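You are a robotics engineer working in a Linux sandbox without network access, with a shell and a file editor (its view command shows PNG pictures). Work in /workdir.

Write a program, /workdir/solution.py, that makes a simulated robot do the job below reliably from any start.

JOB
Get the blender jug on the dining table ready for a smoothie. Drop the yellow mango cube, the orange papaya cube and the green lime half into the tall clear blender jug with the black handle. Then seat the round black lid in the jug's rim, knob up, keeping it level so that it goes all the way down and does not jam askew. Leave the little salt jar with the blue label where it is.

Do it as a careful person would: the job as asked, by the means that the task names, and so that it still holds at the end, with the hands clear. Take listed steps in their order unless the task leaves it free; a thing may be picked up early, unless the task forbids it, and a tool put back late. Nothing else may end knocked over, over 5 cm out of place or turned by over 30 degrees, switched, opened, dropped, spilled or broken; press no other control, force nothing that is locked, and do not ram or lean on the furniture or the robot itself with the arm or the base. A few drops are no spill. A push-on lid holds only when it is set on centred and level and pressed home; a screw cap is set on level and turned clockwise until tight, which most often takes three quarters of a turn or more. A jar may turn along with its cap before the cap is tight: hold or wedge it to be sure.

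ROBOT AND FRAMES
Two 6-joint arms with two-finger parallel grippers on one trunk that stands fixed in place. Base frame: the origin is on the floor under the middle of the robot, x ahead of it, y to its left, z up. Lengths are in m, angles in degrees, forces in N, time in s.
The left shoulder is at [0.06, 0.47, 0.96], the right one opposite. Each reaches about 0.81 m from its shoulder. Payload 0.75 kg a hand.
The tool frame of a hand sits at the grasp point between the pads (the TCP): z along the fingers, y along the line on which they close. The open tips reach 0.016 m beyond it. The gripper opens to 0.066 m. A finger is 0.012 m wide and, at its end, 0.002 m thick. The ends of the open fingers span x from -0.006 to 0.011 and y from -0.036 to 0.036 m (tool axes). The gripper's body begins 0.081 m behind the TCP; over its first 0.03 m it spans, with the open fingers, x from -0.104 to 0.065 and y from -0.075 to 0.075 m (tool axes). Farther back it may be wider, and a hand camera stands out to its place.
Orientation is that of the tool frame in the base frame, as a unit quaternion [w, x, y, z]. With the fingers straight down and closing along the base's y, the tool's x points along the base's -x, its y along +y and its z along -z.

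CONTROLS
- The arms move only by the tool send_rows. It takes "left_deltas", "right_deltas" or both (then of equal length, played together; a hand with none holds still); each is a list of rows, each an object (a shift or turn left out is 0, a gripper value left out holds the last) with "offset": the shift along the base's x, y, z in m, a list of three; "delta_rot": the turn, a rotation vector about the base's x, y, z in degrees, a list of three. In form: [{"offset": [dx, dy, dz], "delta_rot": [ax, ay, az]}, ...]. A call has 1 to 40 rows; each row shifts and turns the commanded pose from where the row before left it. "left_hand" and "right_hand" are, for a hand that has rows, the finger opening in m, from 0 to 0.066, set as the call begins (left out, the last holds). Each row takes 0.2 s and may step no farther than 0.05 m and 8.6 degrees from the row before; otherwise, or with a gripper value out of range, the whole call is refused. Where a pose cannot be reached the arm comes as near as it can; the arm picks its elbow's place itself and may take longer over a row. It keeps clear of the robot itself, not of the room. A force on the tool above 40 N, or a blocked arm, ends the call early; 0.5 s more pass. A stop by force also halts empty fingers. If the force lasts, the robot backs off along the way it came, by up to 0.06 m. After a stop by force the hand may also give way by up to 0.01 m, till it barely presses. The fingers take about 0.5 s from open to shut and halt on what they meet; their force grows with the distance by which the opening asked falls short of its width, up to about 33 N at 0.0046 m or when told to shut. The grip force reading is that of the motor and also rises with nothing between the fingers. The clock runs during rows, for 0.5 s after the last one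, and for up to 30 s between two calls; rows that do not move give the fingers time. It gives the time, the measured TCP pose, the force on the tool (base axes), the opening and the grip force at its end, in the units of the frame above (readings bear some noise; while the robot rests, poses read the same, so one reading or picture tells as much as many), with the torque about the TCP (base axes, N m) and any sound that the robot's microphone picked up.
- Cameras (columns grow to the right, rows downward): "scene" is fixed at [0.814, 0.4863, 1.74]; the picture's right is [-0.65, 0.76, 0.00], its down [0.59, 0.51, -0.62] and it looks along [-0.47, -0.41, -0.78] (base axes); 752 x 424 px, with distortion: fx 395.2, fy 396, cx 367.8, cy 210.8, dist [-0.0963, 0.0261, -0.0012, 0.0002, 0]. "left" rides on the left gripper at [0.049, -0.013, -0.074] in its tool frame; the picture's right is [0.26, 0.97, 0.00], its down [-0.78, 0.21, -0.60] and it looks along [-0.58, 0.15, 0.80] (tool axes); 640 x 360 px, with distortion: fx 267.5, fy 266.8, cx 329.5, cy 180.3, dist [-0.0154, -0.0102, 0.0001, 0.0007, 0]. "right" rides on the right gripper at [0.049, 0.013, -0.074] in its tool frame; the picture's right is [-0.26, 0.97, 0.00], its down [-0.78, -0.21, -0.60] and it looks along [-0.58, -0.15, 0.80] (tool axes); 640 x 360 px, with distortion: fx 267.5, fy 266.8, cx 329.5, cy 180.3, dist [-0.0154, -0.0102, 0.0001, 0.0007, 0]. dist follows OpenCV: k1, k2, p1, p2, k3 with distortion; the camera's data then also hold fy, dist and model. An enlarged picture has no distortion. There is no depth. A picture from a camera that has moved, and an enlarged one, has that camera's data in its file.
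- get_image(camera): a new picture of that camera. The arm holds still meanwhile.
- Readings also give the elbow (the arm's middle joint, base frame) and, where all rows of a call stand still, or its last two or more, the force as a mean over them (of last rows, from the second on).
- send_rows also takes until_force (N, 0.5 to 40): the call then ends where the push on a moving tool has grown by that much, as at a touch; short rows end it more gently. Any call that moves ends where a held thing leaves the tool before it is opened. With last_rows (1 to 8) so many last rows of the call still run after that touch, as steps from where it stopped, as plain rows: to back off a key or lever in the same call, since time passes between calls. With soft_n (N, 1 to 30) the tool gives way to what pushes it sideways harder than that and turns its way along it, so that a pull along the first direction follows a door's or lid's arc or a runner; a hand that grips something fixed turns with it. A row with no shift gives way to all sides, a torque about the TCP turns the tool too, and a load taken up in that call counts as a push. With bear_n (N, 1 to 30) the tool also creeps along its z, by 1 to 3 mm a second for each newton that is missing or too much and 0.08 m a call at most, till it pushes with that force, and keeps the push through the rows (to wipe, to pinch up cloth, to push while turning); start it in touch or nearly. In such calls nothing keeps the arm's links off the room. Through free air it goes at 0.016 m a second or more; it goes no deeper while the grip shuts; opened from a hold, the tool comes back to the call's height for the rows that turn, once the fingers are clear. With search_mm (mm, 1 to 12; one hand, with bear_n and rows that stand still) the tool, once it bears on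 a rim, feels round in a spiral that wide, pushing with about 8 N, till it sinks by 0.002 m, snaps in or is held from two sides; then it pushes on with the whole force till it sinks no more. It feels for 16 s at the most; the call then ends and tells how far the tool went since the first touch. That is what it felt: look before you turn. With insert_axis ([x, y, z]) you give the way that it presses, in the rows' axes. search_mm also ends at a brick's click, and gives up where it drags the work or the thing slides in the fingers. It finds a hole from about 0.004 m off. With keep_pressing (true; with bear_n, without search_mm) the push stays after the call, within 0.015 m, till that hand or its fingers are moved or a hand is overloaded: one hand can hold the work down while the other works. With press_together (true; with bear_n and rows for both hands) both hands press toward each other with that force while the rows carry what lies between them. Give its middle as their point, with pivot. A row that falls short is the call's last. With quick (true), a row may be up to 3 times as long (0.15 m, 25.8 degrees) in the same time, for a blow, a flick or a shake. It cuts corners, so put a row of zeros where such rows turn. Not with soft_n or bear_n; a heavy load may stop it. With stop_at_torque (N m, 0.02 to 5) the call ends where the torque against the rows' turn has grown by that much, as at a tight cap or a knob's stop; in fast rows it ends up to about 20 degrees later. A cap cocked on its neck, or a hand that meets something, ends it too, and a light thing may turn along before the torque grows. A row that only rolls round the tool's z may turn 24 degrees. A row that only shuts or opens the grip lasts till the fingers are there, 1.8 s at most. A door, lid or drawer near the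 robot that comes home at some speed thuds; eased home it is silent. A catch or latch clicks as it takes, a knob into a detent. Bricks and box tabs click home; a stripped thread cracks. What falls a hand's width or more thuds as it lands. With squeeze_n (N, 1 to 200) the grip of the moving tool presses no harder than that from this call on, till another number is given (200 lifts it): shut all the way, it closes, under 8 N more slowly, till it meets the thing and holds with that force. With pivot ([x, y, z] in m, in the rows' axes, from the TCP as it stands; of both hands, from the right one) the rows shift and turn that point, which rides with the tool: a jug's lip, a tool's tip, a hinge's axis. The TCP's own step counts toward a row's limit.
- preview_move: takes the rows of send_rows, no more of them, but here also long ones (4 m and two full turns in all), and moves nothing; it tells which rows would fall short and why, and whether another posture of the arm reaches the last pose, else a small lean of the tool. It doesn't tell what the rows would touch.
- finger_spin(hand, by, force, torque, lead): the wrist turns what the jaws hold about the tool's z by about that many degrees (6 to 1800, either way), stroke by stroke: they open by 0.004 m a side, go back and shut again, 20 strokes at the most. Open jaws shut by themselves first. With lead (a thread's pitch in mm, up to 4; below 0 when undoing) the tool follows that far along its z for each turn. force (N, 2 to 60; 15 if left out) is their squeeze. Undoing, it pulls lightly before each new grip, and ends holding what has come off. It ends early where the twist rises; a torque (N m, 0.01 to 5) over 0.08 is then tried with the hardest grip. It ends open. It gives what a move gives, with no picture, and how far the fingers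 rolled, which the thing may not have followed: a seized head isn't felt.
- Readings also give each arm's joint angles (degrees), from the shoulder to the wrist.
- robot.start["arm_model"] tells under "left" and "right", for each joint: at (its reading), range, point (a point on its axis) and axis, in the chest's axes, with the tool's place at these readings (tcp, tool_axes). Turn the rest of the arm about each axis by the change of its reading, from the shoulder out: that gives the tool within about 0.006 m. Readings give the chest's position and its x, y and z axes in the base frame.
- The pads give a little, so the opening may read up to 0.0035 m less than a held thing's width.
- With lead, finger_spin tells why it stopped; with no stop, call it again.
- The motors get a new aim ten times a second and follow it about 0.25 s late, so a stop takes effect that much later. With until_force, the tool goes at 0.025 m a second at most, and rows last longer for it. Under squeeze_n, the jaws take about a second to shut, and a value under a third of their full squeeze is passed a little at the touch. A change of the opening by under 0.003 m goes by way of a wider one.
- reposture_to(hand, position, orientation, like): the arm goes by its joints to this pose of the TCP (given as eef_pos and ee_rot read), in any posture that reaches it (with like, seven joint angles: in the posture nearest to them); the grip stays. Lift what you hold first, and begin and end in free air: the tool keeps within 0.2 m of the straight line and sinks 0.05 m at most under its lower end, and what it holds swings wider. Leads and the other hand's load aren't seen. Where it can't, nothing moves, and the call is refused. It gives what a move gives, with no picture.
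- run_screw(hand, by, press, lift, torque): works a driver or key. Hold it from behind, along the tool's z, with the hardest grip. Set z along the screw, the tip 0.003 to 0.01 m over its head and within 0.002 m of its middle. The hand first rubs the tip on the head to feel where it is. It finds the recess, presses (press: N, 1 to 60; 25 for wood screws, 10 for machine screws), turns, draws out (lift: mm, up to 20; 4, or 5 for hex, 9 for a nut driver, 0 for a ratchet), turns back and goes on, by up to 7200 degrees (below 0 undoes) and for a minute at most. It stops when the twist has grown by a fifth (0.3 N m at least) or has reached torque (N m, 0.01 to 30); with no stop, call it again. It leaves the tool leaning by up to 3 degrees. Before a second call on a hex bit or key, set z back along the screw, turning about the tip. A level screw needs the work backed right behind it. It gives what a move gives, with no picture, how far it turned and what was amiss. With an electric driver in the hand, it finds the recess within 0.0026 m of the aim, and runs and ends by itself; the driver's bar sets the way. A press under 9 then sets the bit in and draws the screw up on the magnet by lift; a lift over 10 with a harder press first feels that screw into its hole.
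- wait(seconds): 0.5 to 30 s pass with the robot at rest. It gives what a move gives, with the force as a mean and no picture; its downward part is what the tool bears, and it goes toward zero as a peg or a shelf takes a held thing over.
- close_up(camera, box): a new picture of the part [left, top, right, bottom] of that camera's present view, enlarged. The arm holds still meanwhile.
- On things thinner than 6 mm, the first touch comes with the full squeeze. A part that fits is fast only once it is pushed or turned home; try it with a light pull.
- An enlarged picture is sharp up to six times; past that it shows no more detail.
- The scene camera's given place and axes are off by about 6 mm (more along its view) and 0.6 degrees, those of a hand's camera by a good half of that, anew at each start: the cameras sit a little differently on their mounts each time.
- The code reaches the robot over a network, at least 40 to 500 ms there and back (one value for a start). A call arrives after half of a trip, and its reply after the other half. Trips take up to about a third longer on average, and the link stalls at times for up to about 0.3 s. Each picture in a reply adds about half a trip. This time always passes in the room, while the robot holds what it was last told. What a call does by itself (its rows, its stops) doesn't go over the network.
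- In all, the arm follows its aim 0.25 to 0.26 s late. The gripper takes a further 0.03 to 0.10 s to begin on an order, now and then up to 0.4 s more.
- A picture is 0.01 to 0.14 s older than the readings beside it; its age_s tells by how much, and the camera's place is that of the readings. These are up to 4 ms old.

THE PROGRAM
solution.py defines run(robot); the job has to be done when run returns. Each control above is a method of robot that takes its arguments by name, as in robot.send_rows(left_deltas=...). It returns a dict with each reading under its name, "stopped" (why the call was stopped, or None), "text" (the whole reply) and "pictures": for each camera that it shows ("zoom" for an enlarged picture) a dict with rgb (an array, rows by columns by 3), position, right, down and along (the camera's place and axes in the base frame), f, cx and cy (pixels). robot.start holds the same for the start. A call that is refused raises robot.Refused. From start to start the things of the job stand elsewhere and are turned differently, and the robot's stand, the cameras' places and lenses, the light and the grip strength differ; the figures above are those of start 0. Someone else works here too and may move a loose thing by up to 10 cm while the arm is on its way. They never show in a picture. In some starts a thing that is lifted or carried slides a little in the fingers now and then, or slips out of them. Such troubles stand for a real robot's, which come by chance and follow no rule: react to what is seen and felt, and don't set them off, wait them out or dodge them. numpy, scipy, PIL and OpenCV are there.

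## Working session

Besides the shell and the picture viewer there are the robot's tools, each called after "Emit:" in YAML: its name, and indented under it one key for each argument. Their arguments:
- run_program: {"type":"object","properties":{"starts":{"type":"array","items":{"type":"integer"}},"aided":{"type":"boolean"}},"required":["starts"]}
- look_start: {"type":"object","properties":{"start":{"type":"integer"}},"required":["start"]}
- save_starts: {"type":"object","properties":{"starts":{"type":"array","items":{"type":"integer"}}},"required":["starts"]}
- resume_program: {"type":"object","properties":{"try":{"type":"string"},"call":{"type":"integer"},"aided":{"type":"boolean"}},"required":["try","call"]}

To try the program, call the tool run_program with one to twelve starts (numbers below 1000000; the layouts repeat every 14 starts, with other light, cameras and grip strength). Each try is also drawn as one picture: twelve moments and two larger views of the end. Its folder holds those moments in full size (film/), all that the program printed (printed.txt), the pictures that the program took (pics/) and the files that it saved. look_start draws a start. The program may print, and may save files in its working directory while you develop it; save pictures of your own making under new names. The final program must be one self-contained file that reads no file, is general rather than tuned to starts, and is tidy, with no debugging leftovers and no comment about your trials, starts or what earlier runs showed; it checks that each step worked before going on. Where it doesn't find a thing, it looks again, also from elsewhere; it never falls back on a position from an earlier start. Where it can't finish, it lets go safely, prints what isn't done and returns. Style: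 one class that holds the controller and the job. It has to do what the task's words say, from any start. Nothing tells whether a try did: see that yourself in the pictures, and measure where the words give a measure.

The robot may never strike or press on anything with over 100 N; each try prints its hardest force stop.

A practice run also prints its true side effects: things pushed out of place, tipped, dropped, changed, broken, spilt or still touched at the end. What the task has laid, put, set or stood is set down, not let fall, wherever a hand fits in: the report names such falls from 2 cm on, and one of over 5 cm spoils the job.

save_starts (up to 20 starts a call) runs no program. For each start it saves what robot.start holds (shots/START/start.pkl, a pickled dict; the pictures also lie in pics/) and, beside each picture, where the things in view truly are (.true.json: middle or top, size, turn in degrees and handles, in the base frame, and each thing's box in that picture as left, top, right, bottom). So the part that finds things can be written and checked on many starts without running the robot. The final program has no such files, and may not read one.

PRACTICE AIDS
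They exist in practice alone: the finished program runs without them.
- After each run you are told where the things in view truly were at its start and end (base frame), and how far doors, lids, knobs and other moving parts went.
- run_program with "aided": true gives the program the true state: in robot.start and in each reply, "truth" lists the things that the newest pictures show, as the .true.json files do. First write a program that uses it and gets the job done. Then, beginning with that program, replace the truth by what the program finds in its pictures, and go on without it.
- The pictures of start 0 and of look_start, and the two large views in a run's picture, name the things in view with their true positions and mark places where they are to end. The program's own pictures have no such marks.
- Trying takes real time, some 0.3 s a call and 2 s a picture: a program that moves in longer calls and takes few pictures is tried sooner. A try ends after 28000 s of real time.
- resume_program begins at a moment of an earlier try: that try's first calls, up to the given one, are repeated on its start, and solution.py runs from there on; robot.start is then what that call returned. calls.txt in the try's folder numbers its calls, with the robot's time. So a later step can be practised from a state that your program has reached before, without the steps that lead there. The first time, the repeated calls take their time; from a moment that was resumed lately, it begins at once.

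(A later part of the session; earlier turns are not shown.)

```bash
cd /workdir; cat src/e_arm.py; sed -n 1,380p src/f_job.py
```

```text
# ---------------------------------------------------------------- arms

SHOULDERS = {"left": np.array([0.06, 0.47, 0.96]), "right": np.array([0.06, -0.47, 0.96])}
UPPER_ARM, FOREARM, HAND = np.array([0.06, 0.0, 0.3]), 0.3, 0.1997
REACH = 0.596  # shoulder to wrist, short of the stretched arm
EASY_ELBOW = 48 * DEG  # any straighter and the joints' friction reads as a large force on the tool
BENT_WRIST = 12 * DEG  # any straighter and the forearm's twist and the hand's roll share an axis
JOINT_LIMITS = np.array([[-110, -100, 15, -70, -100, -160], [110, 66, 172, 70, 121, 160]]) * DEG
LEVERS = np.array([0.55, 0.5, 0.35, 0.25, 0.25, 0.25])  # travel of the hand for each radian of a joint
# Reading less command of each joint after it has turned forward and backward; refined with every move.
LAG = np.array([[-0.15, -0.6, -0.1, -0.15, -0.2, -0.15], [0.15, 1.4, 0.9, 0.15, 0.2, 0.15]]) * DEG
OPEN, FINGERTIP = 0.066, 0.016
PADS = np.array([0.003, 0.0, 0.008])  # the middle between the fingertips, in the tool frame
# Balls (x, y, z, radius) in the tool frame that cover the fingers, their rail, the cameras and the motor.
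HAND_BALLS = np.array(
    [(x, side * y, z, r) for side in (1, -1) for x, y, z, r in (
        (0.003, 0.035, 0.009, 0.008), (0.002, 0.04, -0.01, 0.014), (0.0, 0.047, -0.035, 0.022),
        (0.0, 0.05, -0.065, 0.026), (0.0, 0.052, -0.097, 0.027), (0.048, 0.01, -0.086, 0.019))]
    + [(0.02, 0.0, -0.105, 0.032), (-0.03, 0.0, -0.11, 0.036), (-0.072, 0.0, -0.11, 0.04),
       (0.0, 0.0, -0.145, 0.042), (0.0, 0.0, -0.19, 0.042)])


def tool_axes(azimuth, tilt):
    """Fingers tilted from straight down toward an azimuth, closing on a level line."""
    return Rotation.from_euler("ZY", [azimuth, np.pi - tilt]).as_matrix()


def bearing(hand, point):
    return np.arctan2(point[1] - SHOULDERS[hand][1], point[0] - SHOULDERS[hand][0])


def level_direction(azimuth):
    return np.array([np.cos(azimuth), np.sin(azimuth), 0.0])


def arm_frames(hand, joints):
    """Elbows, wrists, grasp points and tool axes for rows of joint angles."""
    joints = np.atleast_2d(joints)
    elbow = SHOULDERS[hand] + Rotation.from_euler("ZY", joints[:, :2]).apply(UPPER_ARM)
    forearm = Rotation.from_euler("ZY", np.c_[joints[:, 0], joints[:, 1] + joints[:, 2]])
    wrist = elbow + forearm.apply(UP * FOREARM)
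    axes = (forearm * Rotation.from_euler("ZYZ", joints[:, 3:])).as_matrix()
    return elbow, wrist, wrist + HAND * axes[:, :, 2], axes


def tool_pose(hand, joints):
    return [frames[0] for frames in arm_frames(hand, joints)[2:]]


def joint_angles(hand, position, axes, twist):
    """The joint angles for a tool pose, with the forearm's twist given."""
    wrist = position - HAND * axes[:, 2] - SHOULDERS[hand]
    upper, crook = np.linalg.norm(UPPER_ARM), np.arctan2(UPPER_ARM[0], UPPER_ARM[2])
    bend = np.arccos(np.clip((wrist @ wrist - upper ** 2 - FOREARM ** 2) / (2 * upper * FOREARM), -1, 1))
    lean = np.arctan2(np.hypot(*wrist[:2]), wrist[2]) - np.arctan2(np.sin(bend), upper / FOREARM + np.cos(bend))
    base = np.arctan2(wrist[1], wrist[0])
    rest = Rotation.from_euler("ZYZ", [base, lean + bend, twist]).as_matrix().T @ axes
    pitch = np.arctan2(rest[0, 2], rest[2, 2])
    rest = turn([0, -pitch, 0]) @ rest
    return np.array([base, lean - crook, bend + crook, twist, pitch, np.arctan2(rest[1, 0], rest[0, 0])])


def reaching(hand, position, axes):
    """Joint angles that reach a pose within the limits and without twisting a straight wrist, or None."""
    if np.linalg.norm(position - HAND * axes[:, 2] - SHOULDERS[hand]) > REACH:
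        return None
    joints = joint_angles(hand, position, axes, 0.0)
    ahead, aside, _ = Rotation.from_euler("ZY", [joints[0], joints[1] + joints[2]]).inv().apply(axes[:, 2])
    if abs(aside) > 0.002:
        if abs(ahead) < np.sin(BENT_WRIST):
            return None
        joints = joint_angles(hand, position, axes, np.arctan(aside / ahead))
    return joints if np.all((joints > JOINT_LIMITS[0]) & (joints < JOINT_LIMITS[1])) else None


def reaching_upright(hand, position, least_tilt=0.0, easy_tilt=70 * DEG):
    """Joint angles that reach a place with the fingers tilted outward no more than need be, or None.

    Up to the easy tilt, the fingers rather tilt more than the arm stretches.
    """
    for tilt in np.arange(least_tilt, 88 * DEG, 2 * DEG):
        joints = reaching(hand, position, tool_axes(bearing(hand, position), tilt))
        if joints is not None and (joints[2] > EASY_ELBOW or tilt > easy_tilt):
            return joints
    return None


def strain(joints):
    """How far an arm is stretched, from 0 with an easy elbow to 1 at its reach, for rows of joint angles."""
    return ((EASY_ELBOW - np.atleast_2d(joints)[:, 2]).clip(0) / (16 * DEG)) ** 2


def straightness(joints):
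    """How nearly straight a wrist is, from 0 when it is bent to 1, for rows of joint angles."""
    return np.exp(-(2 * np.atleast_2d(joints)[:, 4] / BENT_WRIST) ** 2)


def arm_balls(hand, joints, load):
    """Middles and radii of the balls that cover an arm and its load, for rows of joint angles."""
    elbow, wrist, position, axes = arm_frames(hand, joints)
    balls = np.vstack([HAND_BALLS, load])
    shares = np.linspace(0, 1, 7)[:-1, None]
    middles = [position[:, None] + balls[:, :3] @ axes.transpose(0, 2, 1),
               elbow[:, None] + shares * (wrist - elbow)[:, None],
               SHOULDERS[hand] + shares * (elbow - SHOULDERS[hand])[:, None]]
    return np.concatenate(middles, axis=1), np.r_[balls[:, 3], np.full(12, 0.042)]


def travel(change):
    """How far the hand goes, roughly, for changes of the joint angles."""
    return np.max(np.abs(change) * LEVERS, axis=-1)


def rows_between(hand, start, end):
    """Rows for send_rows that take the commanded pose from one set of joint angles to another."""
    for count in itertools.count(1):
        _, _, positions, axes = arm_frames(hand, np.linspace(start, end, count + 1))
        shifts = np.diff(positions, axis=0)
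        turns = Rotation.from_matrix(axes[1:] @ axes[:-1].transpose(0, 2, 1)).as_rotvec(degrees=True)
        if np.linalg.norm(shifts, axis=1).max() < 0.048 and np.linalg.norm(turns, axis=1).max() < 8.4:
            return [{"offset": shift, "delta_rot": angles} for shift, angles in zip(shifts.tolist(), turns.tolist())]


# ---------------------------------------------------------------- the job

TRIES = 5
ON_TABLE = (0.02, 0.02, 0.004, 0.01, 0.01, 1e-3)  # spread of a pose that is sought on the table
ANYWHERE = (0.02, 0.02, 0.02, 0.06, 0.06, 1e-3)
STANDOFFS = ((0.12, 0.025), (0.04, 0.005), (0.0, 0.004))  # how far back from a grasp the hand looks; the miss allowed
SPREADS = ((0.02, 0.02, 0.012), (0.02, 0.02, 0.005), (0.004, 0.004, 0.004))  # the doubt in a place at those looks
HIGH_OVER_RIM, LOW_OVER_RIM = 0.075, 0.02  # where a fruit is carried to, and where it is let go
SEAT = (JUG_HEIGHT - PLUG_DEPTH) * UP  # the seated lid's foot, from the jug's
HOVER, NEAR, HOME = PLUG_DEPTH + 0.035, PLUG_DEPTH + 0.007, -0.004  # heights of the lid above its seat
STEEPEST_TILT = 62 * DEG  # any more and the hand's camera touches the lid
SCOOP_TILT, LAY_TILT, SCOOP_DEPTH = 58 * DEG, 66 * DEG, 0.026  # for turning the lid over by its edge


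class SmoothieJob:
    """Holds the controller of both arms, what is known of the table, and the steps of the job."""

    def __init__(self, robot):
        self.robot = robot
        self.state = robot.start
        self.command = {hand: self.joints(hand) for hand in HANDS}
        self.lag = {hand: LAG.copy() for hand in HANDS}
        self.held = dict.fromkeys(HANDS)
        self.load = {hand: np.zeros((0, 4)) for hand in HANDS}  # balls that cover what a hand holds
        self.grip_pose = {}  # where a held thing's foot and its axis lie in the tool frame
        self.mount = {hand: Fit(np.zeros(6), share=0.6) for hand in HANDS}  # errors of the hand cameras' places
        self.scene_shift = np.zeros(3)  # takes the scene camera's frame to that of the arms
        self.cameras = {}  # the newest whole view of each camera
        self.things = {}  # the poses of what stands on the table
        self.lost = set()  # things that are no longer where they were last seen
        self.scene_spots = {}  # where the newest scene picture plainly showed things, without the shift
        self.handle = np.arange(0, 360, 20) * DEG
        self.jug_seen_by = {}  # the jug's pose in each camera that watches the lid go on
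        self.failed_grasps = collections.defaultdict(list)  # the tool axes with which a thing could not be taken
        self.in_jug = set()
        self.lid_seated = self.lid_fell = self.lid_upturned = False

    # ------------------------------------------------------------ moving

    def pose(self, hand):
        w, x, y, z = self.state[hand + "_ee_rot"]
        return np.array(self.state[hand + "_eef_pos"], float), Rotation.from_quat([x, y, z, w]).as_matrix()

    def joints(self, hand):
        twist = self.state[hand + "_joint angles"][4] * DEG
        return joint_angles(hand, *self.pose(hand), -twist if hand == "left" else twist)

    def wait(self, seconds):
        self.state = self.robot.wait(seconds=seconds)

    def send(self, hand, commands, **options):
        """Commands joint angles one after the other and lets the arm come to rest. False if it was stopped."""
        rows = []
        for command in commands:
            rows += rows_between(hand, self.command[hand], command)
            self.command[hand] = command
        rows.append({"offset": [0.0, 0.0, 0.0]})
        for first in range(0, len(rows), 40):
            self.state = self.robot.send_rows(**{hand + "_deltas": rows[first:first + 40]}, **options)
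            if self.state["stopped"]:
                self.command[hand] = self.joints(hand)
                return False
            if "out of reach" in self.state["text"]:
                self.regain_posture(hand)
                return False
        return True

    def regain_posture(self, hand):
        """After rows that fell short, takes the arm by its joints to a known pose a little higher, wrist bent."""
        position, axes = self.pose(hand)
        for offset in (0.02 * UP, 0.045 * UP, 0.07 * UP, 0.1 * UP, 0.03 * (UP - axes[:, 2])):
            joints = reaching(hand, position + offset, axes)
            if joints is not None and abs(joints[4]) > BENT_WRIST:
                command = joints - self.lag[hand].mean(0)
                goal, goal_axes = tool_pose(hand, command)
                like = np.insert(command * ((-1, 1, 1, -1, 1, -1) if hand == "left" else 1), 2, 0) / DEG
                with contextlib.suppress(self.robot.Refused):
                    self.state = self.robot.reposture_to(
                        hand=hand, position=goal.tolist(), like=like.tolist(),
                        orientation=np.roll(Rotation.from_matrix(goal_axes).as_quat(), 1).tolist())
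                    self.command[hand] = self.joints(hand) if self.state["stopped"] else command
                    return
        self.command[hand] = self.joints(hand) - self.lag[hand].mean(0)

    def follow(self, hand, path, step=0.035):
        """Goes through joint angles, commanding each joint ahead by what its friction and sag hold it back."""
        start = previous = self.joints(hand)
        lead = self.command[hand] - start
        backward, moved, commands = np.zeros(6, int), np.zeros(6, bool), []
        for goal in path:
            moving = np.abs(goal - previous) * LEVERS > 0.0004
            backward = np.where(moving, goal < previous, backward)
            lead = np.where(moving, -self.lag[hand][backward, range(6)], lead)
            count = int(1.4 * travel(goal - previous) / step) + 1
            shares = np.arange(1, count + 1) / count
            eased = shares - 0.1 * np.sin(2 * np.pi * shares)
            commands += [previous + (goal - previous) * moving * share + lead for share in eased]
            previous, moved = goal, moved | moving
        if not self.send(hand, commands):
            return False
        if not self.feels_table(hand):
            self.learn_lag(hand, start, previous, backward, moved)
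        return True

    def learn_lag(self, hand, start, goal, backward, moved):
        """Refines the lag of the joints that were moved, from where they have come to rest."""
        lag, reached, usual_gap = self.lag[hand], self.joints(hand), LAG[1] - LAG[0]
        this_way, other_way, sign = (backward, range(6)), (1 - backward, range(6)), 2 * backward - 1
        if abs(reached[4]) < BENT_WRIST:
            moved = moved & (True, True, True, False, True, False)
        surprise = np.clip(reached - self.command[hand] - lag[this_way], -3 * DEG, 3 * DEG) * moved
        stuck = moved & (np.abs(reached - start) < 0.3 * np.abs(goal - start))
        lag[this_way] += surprise + 0.08 * stuck * sign * usual_gap
        lag[other_way] += surprise * (np.abs(goal - start) > 3 * DEG)  # a long move changes the sag, both ways
        gap = np.clip(sign * (lag[this_way] - lag[other_way]), 0.2 * usual_gap, 2 * usual_gap)
        lag[other_way] = lag[this_way] - sign * gap

    def fingertip_height(self, hand):
        position, axes = self.pose(hand)
        return position[2] + FINGERTIP * axes[2, 2]

    def feels_table(self, hand):
        """Whether the fingertips are low and pushed up harder than the joints' friction can make it seem."""
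        return self.fingertip_height(hand) < TABLE + 0.008 and self.state[hand + "_ft_force"][2] > 13

    def settle(self, hand, goal, tolerance):
        """Corrects what the arm has missed a goal by. False if it was stopped or stays far off."""
        position = tool_pose(hand, goal)[0]
        for _ in range(4):
            if np.linalg.norm(position - self.pose(hand)[0]) < tolerance or self.feels_table(hand):
                break
            if not self.follow(hand, [goal]):
                return False
        return np.linalg.norm(position - self.pose(hand)[0]) < tolerance + 0.03

    def move(self, hand, goal, tolerance=0.006, ignore=None, step=0.035):
        """Goes to joint angles by a way that keeps clear of things. False if there is none or the arm was stopped."""
        for slowing in (1, 2, 3):
            path = None if goal is None else self.route(hand, goal, ignore)
            if path is None:
                return False
            if self.follow(hand, path, step / slowing) and self.settle(hand, goal, tolerance):
                return True
            if self.state["stopped"] and not self.stopped_by_friction(hand):
                break
        return False

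    def stopped_by_friction(self, hand):
        """Whether the last stop was for the force that a stretched arm reads, with nothing near enough to touch."""
        joints = self.joints(hand)
        return ("force" in self.state["stopped"] and joints[2] < EASY_ELBOW + 15 * DEG
                and self.clearance(hand, joints)[0] > 0.015)

    def shift(self, hand, offset, step=0.02):
        """Moves the tool by an offset, or by about as much of it as can be reached without a straight wrist."""
        (position, axes), twist = self.pose(hand), self.joints(hand)[3]
        for share in (1.0, 1.5, 0.7, 0.4, 0.2):
            if np.linalg.norm(position + share * offset - HAND * axes[:, 2] - SHOULDERS[hand]) < REACH + 0.004:
                goal = joint_angles(hand, position + share * offset, axes, twist)
                if straightness(goal)[0] < 0.7 or share < 0.5:
                    return self.follow(hand, [goal], step)
        return False

    def back_off(self, hand, distance=0.06):
        """Draws the hand back along its fingers and upward."""
        return self.shift(hand, distance * unit(0.7 * UP - self.pose(hand)[1][:, 2]))

    def park(self, hand):
        goal = reaching_upright(hand, SHOULDERS[hand] + (0.24, 0.0, 0.2))
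        return travel(goal - self.joints(hand)) < 0.03 or self.move(hand, goal, 0.03, step=0.045)

    def on_jug(self, name):
        return name in self.things and self.things[name][2] > TABLE + 0.1

    def obstacles(self, ignore):
        """Upright cylinders (x, y, radius, top) that cover the things."""
        sizes = {"jug": (JUG_RADIUS, JUG_HEIGHT), "lid": (LID_RADIUS, 0.04), "salt": (JAR_RADIUS, JAR_HEIGHT)}
        cylinders = [(*SHOULDERS["left"][:2], 0.0, TABLE - 1)]
        for name, pose in self.things.items():
            if name == ignore:
                continue
            radius, height = sizes.get(name, (0.025, 0.027))
            top = self.things["lid"][2] + 0.005 if name == "jug" and self.on_jug("lid") else pose[2] + height
            cylinders.append((*pose[:2], radius, top))
            if name == "jug":
                handles = [pose[:3] + 0.095 * level_direction(yaw) for yaw in self.handle]
                cylinders += [(x, y, 0.025, TABLE + 0.187) for x, y, _ in handles]
        return np.array(cylinders)

    def clearance(self, hand, joints, ignore=None, table=True):
        """The least gap from the arm and its load to the things and the other arm, for rows of joint angles."""
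        middles, radii = arm_balls(hand, joints, self.load[hand])
        cylinders = self.obstacles(ignore)
        beside = np.linalg.norm(middles[:, :, None, :2] - cylinders[:, :2], axis=-1) - cylinders[:, 2]
        above = middles[:, :, 2:] - cylinders[:, 3]
        gaps = (np.hypot(beside.clip(0), above.clip(0)) + np.maximum(beside, above).clip(max=0)).min(-1)
        others, other_radii = arm_balls(OTHER[hand], self.joints(OTHER[hand]), self.load[OTHER[hand]])
        gaps = np.minimum(gaps, (np.linalg.norm(middles[:, :, None] - others[0], axis=-1) - other_radii).min(-1))
        if table:
            gaps = np.minimum(gaps, middles[:, :, 2] - TABLE)
        return (gaps - radii).min(-1)

    def waypoints(self, hand, ends):
        """Joint angles to go by between two others: above and behind each, and high and drawn in."""
        points, poses = [], [tool_pose(hand, end) for end in ends]
        for end, (position, axes) in zip(ends, poses):
            for offset in (0.06 * UP, 0.14 * UP, 0.22 * UP, -0.08 * axes[:, 2], 0.1 * UP - 0.12 * axes[:, 2]):
                points.append(reaching(hand, position + offset, axes))
        tilt = min(np.arctan2(np.hypot(*axes[:2, 2]), -axes[2, 2]) for _, axes in poses)
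        for azimuth in np.linspace(ends[0][0], ends[1][0], 3):
            for radius, height in ((0.3, 1.02), (0.3, 1.16), (0.45, 1.02), (0.45, 1.14), (0.58, 1.13), (0.66, 1.12)):
                spot = SHOULDERS[hand] * (1, 1, 0) + radius * level_direction(azimuth) + height * UP
                points.append(reaching_upright(hand, spot, tilt))
        return [point for point in points if point is not None]

    def route(self, hand, goal, ignore):
        """The cheapest path to the goal over waypoints, or None. Nearness to things and strain cost extra."""
        ends = np.array([self.joints(hand), goal])
        nodes = np.array([*ends, *self.waypoints(hand, ends)]) if travel(goal - ends[0]) > 0.02 else ends
        end_gaps, end_places = self.clearance(hand, ends, ignore), arm_frames(hand, ends)[2]
        queue, visited = [(0.0, 0.0, [0])], set()
        while queue:
            _, cost, path = heapq.heappop(queue)
            if path[-1] == 1:
                return list(nodes[path[1:]])
            if path[-1] in visited:
                continue
            visited.add(path[-1])
            samples = np.linspace(nodes[path[-1]], nodes, 24, axis=1).reshape(-1, 6)
            gaps = self.clearance(hand, samples, ignore)
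            from_ends = np.linalg.norm(arm_frames(hand, samples)[2][:, None] - end_places, axis=-1)
            needed = np.minimum((end_gaps + 0.15 * from_ends).min(1) - 0.006, 0.025)
            free = (gaps > needed).reshape(len(nodes), -1).all(1)
            extra = (((0.06 - gaps).clip(0) / 0.02) ** 2 + strain(samples)).reshape(len(nodes), -1).mean(1)
            costs = cost + travel(nodes - nodes[path[-1]]) * (1 + extra) + 0.08
            for k in np.flatnonzero(free):
                if k not in visited:
                    heapq.heappush(queue, (costs[k] + travel(goal - nodes[k]), costs[k], path + [int(k)]))
        return None

    # ------------------------------------------------------------ gripping

    def set_fingers(self, hand, opening, **options):
        return self.send(hand, [self.command[hand]], **{hand + "_hand": opening}, **options)

    def grip(self, hand, name):
        """Shuts the fingers on a thing and lifts it. False if they come up empty."""
        self.set_fingers(hand, 0.0, squeeze_n=200 if name == "lid" else 15)
        position, axes = self.pose(hand)
        foot = self.things.pop(name)[:3]
        if name == "lid":
            balls = [(*(foot + 0.056 * level_direction(a) + 0.016 * UP), 0.018) for a in np.arange(0, 360, 30) * DEG]
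        else:
            balls = [(*(foot + 0.012 * UP), 0.028 if name == "lime" else 0.02)]
        self.held[hand], self.load[hand] = name, np.array(balls)
        self.load[hand][:, :3] = (self.load[hand][:, :3] - position) @ axes
        self.grip_pose[hand] = (foot - position) @ axes, UP @ axes
        if name == "lid" and abs(self.state[hand + "_gripper_width"] - KNOB_WIDTH) > 0.006:
            self.release(hand)
        self.shift(hand, 0.05 * (UP if name == "lid" else -axes[:, 2]), 0.015)
        return self.holds(hand)

    def holds(self, hand):
        """Whether the hand still has its load; if it has not, it is opened."""
        if self.held[hand] and (self.state["stopped"] or self.state[hand + "_finger_force"] < 2):
            self.set_fingers(hand, 0.0)
            self.wait(1.5)
        if self.held[hand] and self.state[hand + "_gripper_width"] < 0.012:
            self.lid_fell |= self.held[hand] == "lid"
            self.release(hand)
        return self.held[hand] is not None

    def release(self, hand):
        self.held[hand], self.load[hand] = None, np.zeros((0, 4))
        for _ in range(3):
            self.set_fingers(hand, OPEN)
            if self.state[hand + "_gripper_width"] > OPEN - 0.003:
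                break

    def load_pose(self, hand):
        """Where the foot of the held thing is, and where its axis points."""
        position, axes = self.pose(hand)
        return position + axes @ self.grip_pose[hand][0], axes @ self.grip_pose[hand][1]

    def placing(self, hand, foot, levelling=1.0):
        """Joint angles that bring the held thing's foot to a place, upright as far as the levelling says."""
        axes = turn(levelling * np.cross(self.load_pose(hand)[1], UP)) @ self.pose(hand)[1]
        for _ in range(3):
            position = foot - axes @ self.grip_pose[hand][0]
            ahead = axes[:, 2] if axes[2, 2] > -0.97 else -axes[:, 0]
            axes = turn(UP * (bearing(hand, position) - np.arctan2(ahead[1], ahead[0]))) @ axes
        return reaching(hand, foot - axes @ self.grip_pose[hand][0], axes)

    def put_down(self, hand, near):
        """Sets the held thing down on a free part of the table, close to a place if it can."""
        options = []
        for spot in itertools.product(np.arange(0.35, 0.56, 0.04), np.arange(-0.22, 0.35, 0.04), [TABLE]):
            above, down = (self.placing(hand, np.array(spot) + height * UP) for height in (0.05, -0.002))
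            if above is not None and down is not None:
                gap = self.clearance(hand, [above, down], table=False).min()
                options.append((np.linalg.norm(spot[:2] - near[:2]) + 20 * max(0.05 - gap, 0), spot, above, down))
        for _, spot, above, down in sorted(options, key=lambda option: option[0])[:3]:
            if self.move(hand, above) and self.follow(hand, [down], 0.008):
                self.things[self.held[hand]] = upright(spot)
                self.release(hand)
                return self.back_off(hand)
            if not self.holds(hand):
                break
        return False

    # ------------------------------------------------------------ looking

    def view_of(self, camera, picture):
        """A picture with its camera's place corrected and the robot's own parts marked as hidden."""
        view = make_view(picture)
        if camera == "scene":
            view["origin"] += self.scene_shift
        else:
            position, axes = self.pose(camera)
            view["origin"] -= axes @ self.mount[camera].pose[:3]
            for side in (1, -1):
                corners = finger_outline(side, self.state[camera + "_gripper_width"])
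                root = [corners[k] + (corners[k] - corners[tip]) * more
                        for k, tip in ((0, 1), (4, 3)) for more in (0.3, 0.7, 1)]
                paint(view, view["hidden"], position + np.vstack([corners, root]) @ axes.T, view["f"][0] / 70)
        ball = rounded_box((2, 2, 2), 1) - UP
        for hand in set(HANDS) - {camera}:
            middles, radii = arm_balls(hand, self.joints(hand), np.zeros((0, 4)))
            for middle, radius in zip(middles[0], radii):
                paint(view, view["hidden"], middle + ball * (radius + 0.008))
        return view

    def check_mount(self, hand, picture):
        """Finds from the fingers in a picture where the camera truly sits on its hand."""
        view, (position, axes) = make_view(picture), self.pose(hand)
        view["origin"], view["axes"] = (view["origin"] - position) @ axes, axes.T @ view["axes"]
        edges = finger_edges(view, self.state[hand + "_gripper_width"])
        fit = best_fit(view, edges, [np.zeros(6)], (0.004, 0.004, 0.004, 0.003, 0.003, 0.006), 0.008)
        if fit.share > self.mount[hand].share:
            self.mount[hand] = fit

    def look(self, camera, picture=None):
        picture = picture or self.robot.get_image(camera=camera)["pictures"][camera]
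        if camera in HANDS and self.held[camera] is None and self.mount[camera].share < 0.85:
            self.check_mount(camera, picture)
        self.cameras[camera] = self.view_of(camera, picture)
        return self.cameras[camera]

    def zoom(self, camera, foot, height, radius):
        """An enlarged view of an upright cylinder; the camera has not moved since its last whole view."""
        whole = self.cameras[camera]
        pixels = project(whole, foot + lathe((radius, -0.02), (radius, height), steps=12))
        size = whole["hidden"].shape[::-1]
        low = np.clip(pixels.min(0), 0, np.subtract(size, 40))
        box = [int(edge) for edge in (*low, *np.clip(pixels.max(0), low + 40, size))]
        return self.view_of(camera, self.robot.close_up(camera=camera, box=box)["pictures"]["zoom"])

    def without_lid(self, view, pose=None):
        """The view with the lid counted as hidden: at a given pose, or else if it is held or on the jug."""
        if pose is None and self.on_jug("lid"):
            pose = self.things["lid"]
        for hand in HANDS:
            if pose is None and self.held[hand] == "lid":
                pose = upright(self.load_pose(hand)[0])
        if pose is None:
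            return view
        return dict(view, hidden=paint(view, view["hidden"].copy(), place(pose, np.vstack(LID)), view["f"][0] / 100))

    def locate(self, view, name):
        """The jug's or the lid's pose in a view, sought at its last place and then all over the table, or None."""
        view = self.without_lid(view)
        edges, parts = (jug_edges(view), [FOOT]) if name == "jug" else (lid_edges(view), LID)
        if name in self.things:
            fit = best_fit(view, edges, [self.things[name]], ON_TABLE, 0.012)
            if fit.share > 0.68 and fit.found > 40:
                return fit.pose
        guesses = [upright(spot) for spot in dark_places(view, parts, WORK_AREA, 8)]
        fit = best_fit(view, edges, guesses, ON_TABLE, 0.015)
```

```bash
cd /workdir; sed -n 380,902p src/f_job.py
```

```text
        fit = best_fit(view, edges, guesses, ON_TABLE, 0.015)
        return fit.pose if fit.share > 0.6 and fit.found > (90 if name == "jug" else 50) else None

    def sightings(self, view, names):
        """The poses of the named things that a view shows on the table. Notes the fruit that it shows in the jug."""
        found = {name: self.locate(view, name) for name in {"jug", "lid"} & {"jug", *names}}
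        jug = self.things.get("jug") if found["jug"] is None else found["jug"]
        found = {name: standing(pose) for name, pose in found.items() if pose is not None and name in names}
        for name, middle in colour_patches(view):
            if name in names and name not in found and (jug is None or not is_in_jug(view, middle, jug)):
                found[name] = standing(middle)
        if jug is not None:
            self.note_contents(view, jug, names - set(found))
        return found

    def note_contents(self, view, jug, names):
        for name, middle in colour_patches(view, 0.35):
            name = "mango" if name == "salt" else name  # the glass can pass for the salt jar's body
            if name in names and not self.knows(name) and is_in_jug(view, middle, jug):
                self.in_jug.add(name)
                self.things.pop(name, None)

    def loose_things(self):
        """The things that are to be sought on the table."""
        names = {"jug", "lid", "salt", *FRUITS} - set(self.held.values()) - self.in_jug
        if "mango" in self.held.values():  # held in the air, it can pass for the salt jar's cap
            names.remove("salt")
        return {name for name in names if not self.on_jug(name)}

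    def survey(self, picture=None):
        """Brings what is known of the table up to date with the scene camera."""
        view, names = self.look("scene", picture), self.loose_things()
        found, last_jug = self.sightings(view, names), self.things.get("jug")
        self.scene_spots = {}
        for name in names & {*found, *self.things}:
            pose = found.get(name, self.things.get(name))
            around = pose[:3] + lathe((0.05 if name in ("jug", "lid") else 0.015, 0.02), steps=12)
            plain = visible(view, project(view, around)).mean() > 0.7
            if name in found and (plain or name not in self.things or name in self.lost
                                  or np.linalg.norm(pose[:2] - self.things[name][:2]) > 0.01):
                self.things[name] = np.r_[pose[:5], self.things.get(name, pose)[5]]
                self.lost.discard(name)
                if plain:
                    self.scene_spots[name] = pose[:3] - self.scene_shift
            elif name not in found and plain:
                self.lost.add(name)
        if "jug" in found and (last_jug is None or np.linalg.norm(found["jug"][:2] - last_jug[:2]) > 0.01):
            self.study_jug(first=last_jug is None)

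    def study_jug(self, first):
        """Finds the handle in an enlarged view. The jug's size also shows how far off the scene camera's height is."""
        view = self.without_lid(self.zoom("scene", self.things["jug"][:3], JUG_HEIGHT + 0.01, 0.125))
        fit = best_fit(view, jug_edges(view), [self.things["jug"]], (0.02, 0.02, 0.012, 0.012, 0.012, 1e-3), 0.01)
        self.handle = handle_directions(view, fit.pose) if fit.share > 0.6 else np.arange(0, 360, 20) * DEG
        if first and fit.share > 0.7:
            self.scene_shift[2] += TABLE - fit.pose[2]
            self.survey()

    def watching(self, hand):
        """Joint angles from which the hand's camera sees the whole jug between its fingers, from several sides."""
        rim = self.things["jug"][:3] + JUG_HEIGHT * UP
        for azimuth in bearing(hand, rim) + np.array([0, -20, 20, -40, 40]) * DEG:
            for distance, tilt in itertools.product((0.215, 0.26), (22 * DEG, 30 * DEG)):
                position = rim - distance * level_direction(azimuth) + distance * np.tan(45 * DEG - tilt) * UP
                joints = reaching(hand, position + 0.01 * UP, tool_axes(azimuth, tilt))
                if joints is not None and self.clearance(hand, joints)[0] > 0.04:
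                    yield joints
                    break

    def lookouts(self, name):
        """Hands with joint angles from which to search the table, and for a fruit first the jug."""
        if name in FRUITS and "jug" in self.things:
            yield from ((hand, next(self.watching(hand), None)) for hand in HANDS)
        for radius, azimuth in itertools.product((0.28, 0.42), (-45, -15, -75, 10)):
            for hand, side in (("left", 1), ("right", -1)):
                spot = SHOULDERS[hand] + radius * level_direction(side * azimuth * DEG) + 0.21 * UP
                yield hand, reaching_upright(hand, spot)

    def knows(self, name):
        return name in self.in_jug or (name in self.things and name not in self.lost)

    def find(self, name, looks=18):
        """Makes sure where a thing is: by the scene camera and, if that fails, by the hands' cameras from elsewhere."""
        self.survey()
        if name in FRUITS and not self.knows(name) and self.knows("jug"):
            self.note_contents(self.zoom("scene", self.things["jug"][:3], JUG_HEIGHT, 0.1), self.things["jug"], {name})
        for hand, joints in itertools.islice(self.lookouts(name), looks):
            if self.knows(name):
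                break
            if self.held[hand] is None and self.move(hand, joints, 0.03):
                missing = {other for other in self.loose_things() if not self.knows(other)}
                found = self.sightings(self.look(hand), missing)
                self.things.update(found)
                self.lost -= set(found)
                self.park(hand)
        return self.knows(name)

    def note_salt(self, view, middles):
        """Takes the salt jar's place from a close look, if that is better than what is known of it."""
        if not middles or "salt" in self.scene_spots:
            return
        steep = unit(middles[0] - view["origin"])[2] < -0.55
        if "salt" not in self.things or steep and np.linalg.norm(middles[0][:2] - self.things["salt"][:2]) < 0.12:
            self.things["salt"] = standing(middles[0])

    def look_closely(self, hand, name, spread):
        """A thing's pose as the hand's camera sees it, or None. Notes whether a lid that fell lies on its knob."""
        view, last = self.look(hand), self.things[name]
        if name == "lid":
            upturned = upturned_lid_pose(view, last, 1.15) if self.lid_fell and spread == SPREADS[0] else None
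            self.lid_upturned = upturned is not None
            return upturned if self.lid_upturned else lid_pose(view, last, spread)
        patches = colour_patches(view)
        self.note_salt(view, [middle for kind, middle in patches if kind == "salt"])
        middles = [middle for kind, middle in patches if kind == name and np.linalg.norm(middle[:2] - last[:2]) < 0.15]
        return fruit_pose(view, name, middles[0], last, spread) if middles else None

    def align_scene(self, name, limit):
        """Shifts the scene camera's frame so that it has a thing where the hand has just seen it."""
        if name in self.scene_spots:
            change = (self.things[name][:3] - self.scene_spots[name] - self.scene_shift) * (1, 1, 0)
            if np.linalg.norm(change) < limit and np.linalg.norm((self.scene_shift + change)[:2]) < 0.045:
                self.scene_shift += change
                for other in set(self.things) - {name}:
                    self.things[other][:3] += change

    # ------------------------------------------------------------ picking up

    def grasp_point(self, name, axes, standoff=0.0):
        """Where the tool must be to hold a thing with these axes, or to stand back and have it well in view."""
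        foot = self.things[name][:3] - axes @ (-0.3 * max(standoff - 0.04, 0), 0.0, standoff)
        if name == "lid":
            return foot + (KNOB_MIDDLE + 0.004) * UP - axes @ (PADS + 0.002 * UP)
        return foot + 0.0125 * UP - axes @ PADS

    def approach(self, hand, name, grasp, standoff):
        """Joint angles that stand back from a grasp, which is a swing from the arm's plane and a tilt."""
        axes = tool_axes(bearing(hand, self.things[name]) + grasp[0], grasp[1])
        return reaching(hand, self.grasp_point(name, axes, standoff), axes)

    def choose_grasp(self, hand, name, tilts):
        """The best grasp, after its cost: clear of other things, upright, and square on a cube."""
        pose, now, best = self.things[name], self.pose(hand)[1], (np.inf, None)
        for swing, tilt in itertools.product(sorted(np.arange(-90, 91, 7.5) * DEG, key=abs), tilts):
            azimuth = bearing(hand, pose) + swing
            askew = abs((azimuth - pose[5] + 45 * DEG) % (90 * DEG) - 45 * DEG) if name in ("mango", "papaya") else 0
            axes = tool_axes(azimuth, tilt)
            cost = 0.5 * abs(swing) + tilt + (askew / (12 * DEG)) ** 2 + 0.1 * np.linalg.norm(axes - now)
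            cost += sum(np.exp(-4 * np.sum((axes - failed) ** 2)) for failed in self.failed_grasps[name])
            if cost < best[0]:
                joints = [self.approach(hand, name, (swing, tilt), standoff) for standoff in (-0.01, 0.04, 0.08, 0.13)]
                if all(angles is not None for angles in joints):
                    gap = self.clearance(hand, joints, name, table=False).min()
                    cost += (max(0.04 - gap, 0) / 0.012) ** 2 + 2 * np.ptp(np.array(joints)[:, 3])
                    cost += 0.4 * strain(joints).max() + 0.5 * straightness(joints).max()
                    if gap > 0.004 and cost < best[0]:
                        best = (cost, (swing, tilt))
        return best

    def take(self, hand, name, tilts):
        """Steers the hand onto a thing, looking at it from ever closer, then grips and lifts it."""
        stage, grasp, table = 0, None, -np.inf
        for _ in range(14):
            standoff, allowed = STANDOFFS[stage]
            if grasp is None or self.approach(hand, name, grasp, standoff) is None:
                grasp = self.choose_grasp(hand, name, tilts)[1]
            if grasp is None or not self.move(hand, self.approach(hand, name, grasp, standoff), allowed / 2,
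                                              name if stage else None, 0.035 if stage < 2 else 0.012):
                break
            if self.feels_table(hand):
                self.things[name][2] = table = max(self.fingertip_height(hand) - 0.001, self.things[name][2] + 0.001)
                continue
            aimed = self.things[name].copy()
            if stage == 0:
                self.survey()
            seen = self.look_closely(hand, name, SPREADS[stage])
            if seen is not None:
                seen[2] = max(seen[2], table)
                self.things[name] = seen
                self.lost.discard(name)
                self.align_scene(name, 0.012 if stage else 0.04)
                if self.lid_upturned:
                    return False
            elif stage == 0 and np.linalg.norm(self.things[name][:2] - aimed[:2]) < 0.02:
                self.lost.add(name)
                if self.on_jug(name):
                    del self.things[name]
                break
            elif stage == 2 and self.failed_grasps[name]:  # the fingers will tell whether it is there
                return self.grip(hand, name)
            position, axes = self.pose(hand)
            miss = np.inf if seen is None else np.linalg.norm(self.grasp_point(name, axes, standoff) - position)
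            if stage == 0:
                stage, grasp = int(miss < allowed), None
            elif miss < allowed and stage == 2:
                return self.grip(hand, name)
            elif miss < allowed:
                stage += 1
            elif miss > 0.03 or (stage == 2 and miss > 0.009):
                self.failed_grasps[name].append(axes)
                self.back_off(hand, 0.04)
                stage, grasp = (0, None) if miss > 0.03 else (1, grasp)
        self.failed_grasps[name].append(self.pose(hand)[1])
        if stage:
            self.back_off(hand)
        return False

    # ------------------------------------------------------------ fruit

    def over_rim(self, hand, rim, least_height):
        """Joint angles that hold a fruit over the middle of the rim, as low as leaves the hand clear of it; or None."""
        ring = rim + lathe((JUG_RADIUS, 0.0), steps=36)
        for short, more in itertools.product((0.0, 0.012, 0.025), (0.0, 0.01, 0.02, 0.03, 0.045, -0.015)):
            spot = rim - short * level_direction(bearing(hand, rim)) + (least_height + more) * UP
            joints = reaching_upright(hand, spot, 30 * DEG)
            if joints is not None:
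                middles, radii = arm_balls(hand, joints, np.zeros((0, 4)))
                if (np.linalg.norm(middles[0, :, None] - ring, axis=-1).min(1) - radii).min() > 0.02:
                    return joints
        return None

    def rim_from_fruit(self, hand):
        """The middle of the rim in the arm's frame, corrected by where the newest scene picture has the held fruit.

        The fingers hide a part of the fruit, so the picture is trusted only as much as the arm's readings.
        """
        rim, fruit = self.things["jug"][:3] + JUG_HEIGHT * UP, self.pose(hand)[0]
        seen = held_fruit(self.cameras["scene"], self.held[hand], fruit)
        return rim if seen is None else rim + (fruit - seen) / 2

    def drop_in_jug(self, hand):
        """Carries the held fruit over the jug, and lets it go from low down once the jug is seen to be under it."""
        rim, height = self.things["jug"][:3] + JUG_HEIGHT * UP, HIGH_OVER_RIM
        for _ in range(2 * TRIES):
            arrived = self.move(hand, self.over_rim(hand, rim, height), 0.005,
                                step=0.035 if height == HIGH_OVER_RIM else 0.015)
            if not self.holds(hand) or not self.find("jug"):
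                return False
            aimed, rim = rim, self.rim_from_fruit(hand)
            miss = np.linalg.norm(rim - aimed)
            if arrived and height == LOW_OVER_RIM and miss < 0.012:
                self.release(hand)
                self.shift(hand, 0.04 * UP)
                return True
            height = LOW_OVER_RIM if arrived and miss < 0.03 else HIGH_OVER_RIM
        return False

    def add_fruit(self, name):
        """Gets a fruit into the jug, picking it up anew as often as it slips or lands beside it."""
        tilts, dropped = np.arange(0, 51, 5) * DEG, False
        for attempt in range(TRIES + 1):
            if not self.find(name, 6 if dropped else 18):
                return dropped
            if name in self.in_jug or attempt == TRIES or not self.knows("jug") and not self.find("jug"):
                break
            rim = self.things["jug"][:3] + JUG_HEIGHT * UP
            costs = {hand: self.choose_grasp(hand, name, tilts)[0]
                     + 100 * (self.over_rim(hand, rim, HIGH_OVER_RIM) is None) for hand in HANDS}
            hand = min(HANDS, key=costs.get)
            self.park(OTHER[hand])
            if self.take(hand, name, tilts):
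                dropped = costs[hand] < 100 and self.drop_in_jug(hand)
                if self.holds(hand):
                    self.put_down(hand, np.array([0.38, 0.0]))
                    if self.held[hand]:
                        break
            self.park(hand)
        return name in self.in_jug

    # ------------------------------------------------------------ lid

    def seating_tilts(self, hand):
        """The tilts of the fingers with which a hand can hold the lid level over the jug."""
        knob = self.things["jug"][:3] + SEAT + (HOVER + KNOB_MIDDLE + 0.015) * UP
        joints = reaching_upright(hand, knob, 25 * DEG, 48 * DEG)
        return [] if joints is None else np.arange(np.pi - joints[[1, 2, 4]].sum(), STEEPEST_TILT + 0.01, 4 * DEG)

    def measure_jug(self, camera):
        """Notes the jug's pose as one camera has it, from its newest whole view and then an enlarged one."""
        view = self.without_lid(self.cameras[camera])
        guesses = [self.things["jug"] + upright((x, y, 0)) for x, y in itertools.product((0, -0.016, 0.016), repeat=2)]
        rough = best_fit(view, jug_edges(view), guesses, ANYWHERE, 0.012, retries=30)
        view = self.without_lid(self.zoom(camera, rough.pose[:3], JUG_HEIGHT + 0.08, 0.085))
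        fit = best_fit(view, jug_edges(view), [rough.pose, self.things["jug"]], ANYWHERE, 0.008)
        if fit.share > 0.62 and fit.found > 70:
            self.jug_seen_by[camera] = fit.pose
        return camera in self.jug_seen_by

    def post_watcher(self, watcher):
        """Brings a hand to watch the jug, and measures the jug in its view and in the scene's."""
        self.jug_seen_by = {}
        if not self.find("jug"):
            return False
        for joints in itertools.islice(self.watching(watcher), 2):
            if self.move(watcher, joints, 0.02):
                self.wait(0.5)
                self.look(watcher)
                if self.measure_jug(watcher):
                    break
        self.measure_jug("scene")
        return bool(self.jug_seen_by)

    def measure_in(self, camera, expected, reach):
        """The lid's offset from its seat and its lean, with their covariance, from one picture; or None."""
        jug = self.jug_seen_by[camera]
        view = self.zoom(camera, jug[:3], JUG_HEIGHT + 0.08, 0.085)
        guess = np.r_[place(jug, SEAT + expected[:3]), jug[3:5] + expected[3:], 0.0]
        lid = best_fit(view, lid_edges(view), [guess], (0.02, 0.02, 0.02, 0.15, 0.15, 1e-3), reach, retries=50)
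        if lid.share < 0.68 or lid.found < 30:
            return None
        view = self.without_lid(view, lid.pose)
        again = best_fit(view, jug_edges(view), [jug], (0.01, 0.01, 0.0005, 0.002, 0.002, 1e-3), 0.006)
        if again.share < 0.55 or again.found < 30:
            return None
        if np.linalg.norm(again.pose[:2] - jug[:2]) > 0.002:
            jug = self.jug_seen_by[camera] = again.pose
        offset = (lid.pose[:3] - jug[:3]) @ turn([*jug[3:5], 0]) - SEAT
        line = np.r_[lid.pose[:3] - view["origin"], 0, 0]
        doubt = lid.covariance[:5, :5] + np.outer(line, line) * 0.005 ** 2 + np.diag(np.square([4e-4] * 3 + [0.01] * 2))
        return np.r_[offset, lid.pose[3:5] - jug[3:5]], doubt

    def measure_lid(self, expected, reach=0.008):
        """The lid's offset from its seat (x, y, z) and its lean (about x, y) from the watching cameras, or None."""
        results = [result for camera in self.jug_seen_by if (result := self.measure_in(camera, expected, reach))]
        if not results:
            return None
        weights = [np.linalg.inv(doubt) for _, doubt in results]
        return np.linalg.solve(sum(weights), sum(w @ value for w, (value, _) in zip(weights, results)))

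    def measure_held_lid(self, hand, reach):
        """Measures the held lid, and sets the jug's place and the lid's lean in the hand to match."""
        foot, axis = self.load_pose(hand)
        measured = self.measure_lid(np.r_[foot - self.things["jug"][:3] - SEAT, np.cross(UP, axis)[:2]], reach)
        if measured is not None:
            self.things["jug"][:3] = foot - measured[:3] - SEAT
            self.grip_pose[hand] = self.grip_pose[hand][0], turn([*measured[3:], 0]) @ UP @ self.pose(hand)[1]
        return measured

    def lid_at(self, hand, height, short=0.0):
        """Joint angles that hold the lid at a height over its seat, as level as the arm can, or None."""
        seat = self.things["jug"][:3] + SEAT
        foot = seat + height * UP - short * level_direction(bearing(hand, seat))
        return next((joints for levelling in (1.0, 0.7, 0.4, 0.0)
                     if (joints := self.placing(hand, foot, levelling)) is not None), None)

    def is_home(self, measured):
        return (measured is not None and np.linalg.norm(measured[:2]) < 0.008 and measured[2] < 0.003
                and np.linalg.norm(measured[3:]) < 2.2 * DEG)

    def line_up_lid(self, hand):
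        """Brings the lid level and centred to just above the rim. False if that cannot be done or seen."""
        height = HOVER
        if not self.move(hand, self.lid_at(hand, height), 0.003, step=0.025):
            return False
        for attempt in range(9):
            measured = self.measure_held_lid(hand, 0.01 if attempt else 0.02) if self.holds(hand) else None
            if measured is None:
                return False
            aside, lean = np.linalg.norm(measured[:2]), np.linalg.norm(measured[3:])
            if height == NEAR and aside < 0.0012 + 0.0002 * attempt and lean < (1 + 0.3 * attempt) * DEG:
                return True
            height = NEAR if aside < 0.012 and lean < 4 * DEG else HOVER
            goal = self.lid_at(hand, height)
            if goal is None or not (self.follow(hand, [goal], 0.01) and self.settle(hand, goal, 0.0009)):
                return False
        return False

    def press_lid_home(self, hand):
        """Lowers the lined-up lid into the rim and presses it lightly. Whether it is then seen to be home."""
        free_lag, home = self.lag[hand].copy(), False
        path = [self.lid_at(hand, height) for height in (PLUG_DEPTH, PLUG_DEPTH / 3, HOME)]
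        for _ in range(3):
            if any(joints is None for joints in path) or not self.follow(hand, path, 0.004) or not self.holds(hand):
                break
            measured = self.measure_held_lid(hand, 0.008)
            if measured is None or measured[2] > PLUG_DEPTH - 0.003 or np.linalg.norm(measured[3:]) > 4 * DEG:
                break
            if self.is_home(measured) and len(path) == 1:
                home = True
                break
            path = [self.lid_at(hand, min(measured[2], 0) + HOME)]
        self.lag[hand] = free_lag
        self.send(hand, [self.joints(hand) - free_lag.mean(0)])
        return home

    def seat_lid(self, hand):
        """Seats the held lid while the other hand and the scene camera watch, lets go and checks it."""
        for _ in range(3):
            if not self.holds(hand) or not self.move(hand, self.lid_at(hand, HOVER + 0.02, 0.2), 0.015):
                return
            if not self.holds(hand) or not self.post_watcher(OTHER[hand]):
                return
            if self.line_up_lid(hand) and self.press_lid_home(hand):
                self.release(hand)
                self.things["lid"] = upright(self.things["jug"][:3] + SEAT)
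                self.back_off(hand, 0.07)
                self.park(hand)
                return
            self.shift(hand, 0.03 * UP)

    def check_lid(self):
        """Looks whether the lid, with no hand on it, sits in the rim; if it lies askew there, notes its pose."""
        measured = self.measure_lid(np.zeros(5), 0.012)
        self.lid_seated = self.is_home(measured)
        if measured is not None and measured[2] > -0.02:
            self.things["lid"] = np.r_[self.things["jug"][:3] + SEAT + measured[:3], measured[3:], 0.0]
        else:
            self.things.pop("lid", None)

    def at_edge(self, hand, foot, side, tilt, point, offset):
        """Joint angles with one finger over the other that bring a tool point to a lid's foot plus (ahead, up)."""
        azimuth = bearing(hand, foot)
        axes = tool_axes(azimuth, tilt) @ turn(side * 90 * DEG * UP)
        place_of_point = foot + offset[0] * level_direction(azimuth) + offset[1] * UP
        return reaching(hand, place_of_point - axes @ (0.004, -side * point[0], point[1]), axes)

    def scooping(self, hand, side):
        """Joint angles that look at the upturned lid, slide the lower finger under its edge, and raise the edge."""
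        lower_tip, edge = (OPEN / 2 + 0.002, FINGERTIP), -LID_RADIUS
        offsets = ((edge - 0.06, 0.05), (edge - 0.015, 0.008), (edge, 0.004), (edge + SCOOP_DEPTH, 0.004),
                   (edge + SCOOP_DEPTH + 0.004, 0.024), (edge + SCOOP_DEPTH + 0.013, 0.043))
        return [self.at_edge(hand, self.things["lid"][:3], side, SCOOP_TILT, lower_tip, offset) for offset in offsets]

    def scoop_room(self, hand, side):
        path = self.scooping(hand, side)
        return -1 if any(joints is None for joints in path) else self.clearance(hand, path, "lid", table=False).min()

    def scoop_lid(self, hand, side):
        """Pinches the upturned lid by its edge and lifts it. False if that fails."""
        for _ in range(2):
            if not self.move(hand, self.scooping(hand, side)[0], 0.003):
                return False
            seen = upturned_lid_pose(self.look(hand), self.things["lid"], 1.0)
            if seen is None:
                return False
            self.things["lid"] = seen
        if self.scoop_room(hand, side) < 0:
            return False
        path = self.scooping(hand, side)
        if self.move(hand, path[1], 0.002, "lid", 0.015) and self.follow(hand, path[2:], 0.006):
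            self.set_fingers(hand, 0.0, squeeze_n=200)
            del self.things["lid"]
            middle = np.array([0.004, 0.0, FINGERTIP - SCOOP_DEPTH + LID_RADIUS])
            self.held[hand] = "lid"
            self.load[hand] = np.array([(*(middle + 0.056 * np.array([np.cos(a), 0, np.sin(a)])), 0.02)
                                        for a in np.arange(0, 360, 30) * DEG])
            self.grip_pose[hand] = middle + (0, side * 0.012, 0), np.array([0.0, -side, 0.0])
            self.shift(hand, 0.05 * UP, 0.015)
        if not self.holds(hand):
            self.back_off(hand)
        return self.held[hand] is not None

    def turn_lid_over(self):
        """Scoops the upturned lid up, rolls the hand half round, and eases the lid down where it lay."""
        hand, side = max(itertools.product(HANDS, (1, -1)), key=lambda way: min(self.scoop_room(*way), 0.05))
        self.park(OTHER[hand])
        self.lid_upturned = False
        if self.scoop_room(hand, side) < 0.005:
            return
        foot = self.things["lid"]
        if not self.scoop_lid(hand, side):
            return
    def close_jug(self):
        """Gets the lid seated, by way of a place on the table where the hand that reaches the jug can take it."""
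        for _ in range(TRIES):
            if self.lid_seated or not (self.find("jug") and (self.knows("lid") or self.find("lid"))):
                return
            tilts = {hand: self.seating_tilts(hand) for hand in HANDS}
            able = [hand for hand in HANDS if len(tilts[hand])]
            if not able:
                return
            costs = {hand: self.choose_grasp(hand, "lid", tilts[hand])[0] for hand in HANDS}
            direct = min(costs.values()) < np.inf
            if not direct:
                tilts = dict.fromkeys(HANDS, np.arange(25, 61, 5) * DEG)
                costs = {hand: self.choose_grasp(hand, "lid", tilts[hand])[0] for hand in HANDS}
            hand = min(HANDS, key=costs.get)
            self.park(OTHER[hand])
            self.jug_seen_by = {}
            if self.take(hand, "lid", tilts[hand]) and direct:
                self.seat_lid(hand)
            if self.holds(hand):
                self.park(OTHER[hand])
                if not self.put_down(hand, np.array([0.4, 0.3 * SHOULDERS[able[0]][1]])) and self.held[hand]:
                    return
            elif self.jug_seen_by:
                self.park(hand)
                self.check_lid()
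            for hand in HANDS:
                self.park(hand)

    # ------------------------------------------------------------ all of it

    def finish(self):
        """Sets down whatever is still held and takes both hands clear."""
        for hand in HANDS:
            if self.holds(hand):
                self.put_down(hand, self.pose(hand)[0])
            self.park(hand)

    def run(self):
        added = []
        try:
            for hand in HANDS:
                self.look(hand, self.robot.start["pictures"][hand])
            self.survey(self.robot.start["pictures"]["scene"])
            self.find("salt", looks=1)
            added = [name for name in FRUITS if self.add_fruit(name)]
            if len(added) == len(FRUITS):
                self.close_jug()
        except self.robot.Refused as refusal:
            print("A call was refused:", refusal)
        self.finish()
        for name in FRUITS:
            if name not in added:
                print(f"Not done: the {name} is not in the jug.")
            elif name not in self.in_jug:
                print(f"Not sure: the {name} was let go over the jug but not seen in it.")
        print("The lid is seated." if self.lid_seated else "Not done: the lid is not seated.")


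def run(robot):
    SmoothieJob(robot).run()
```

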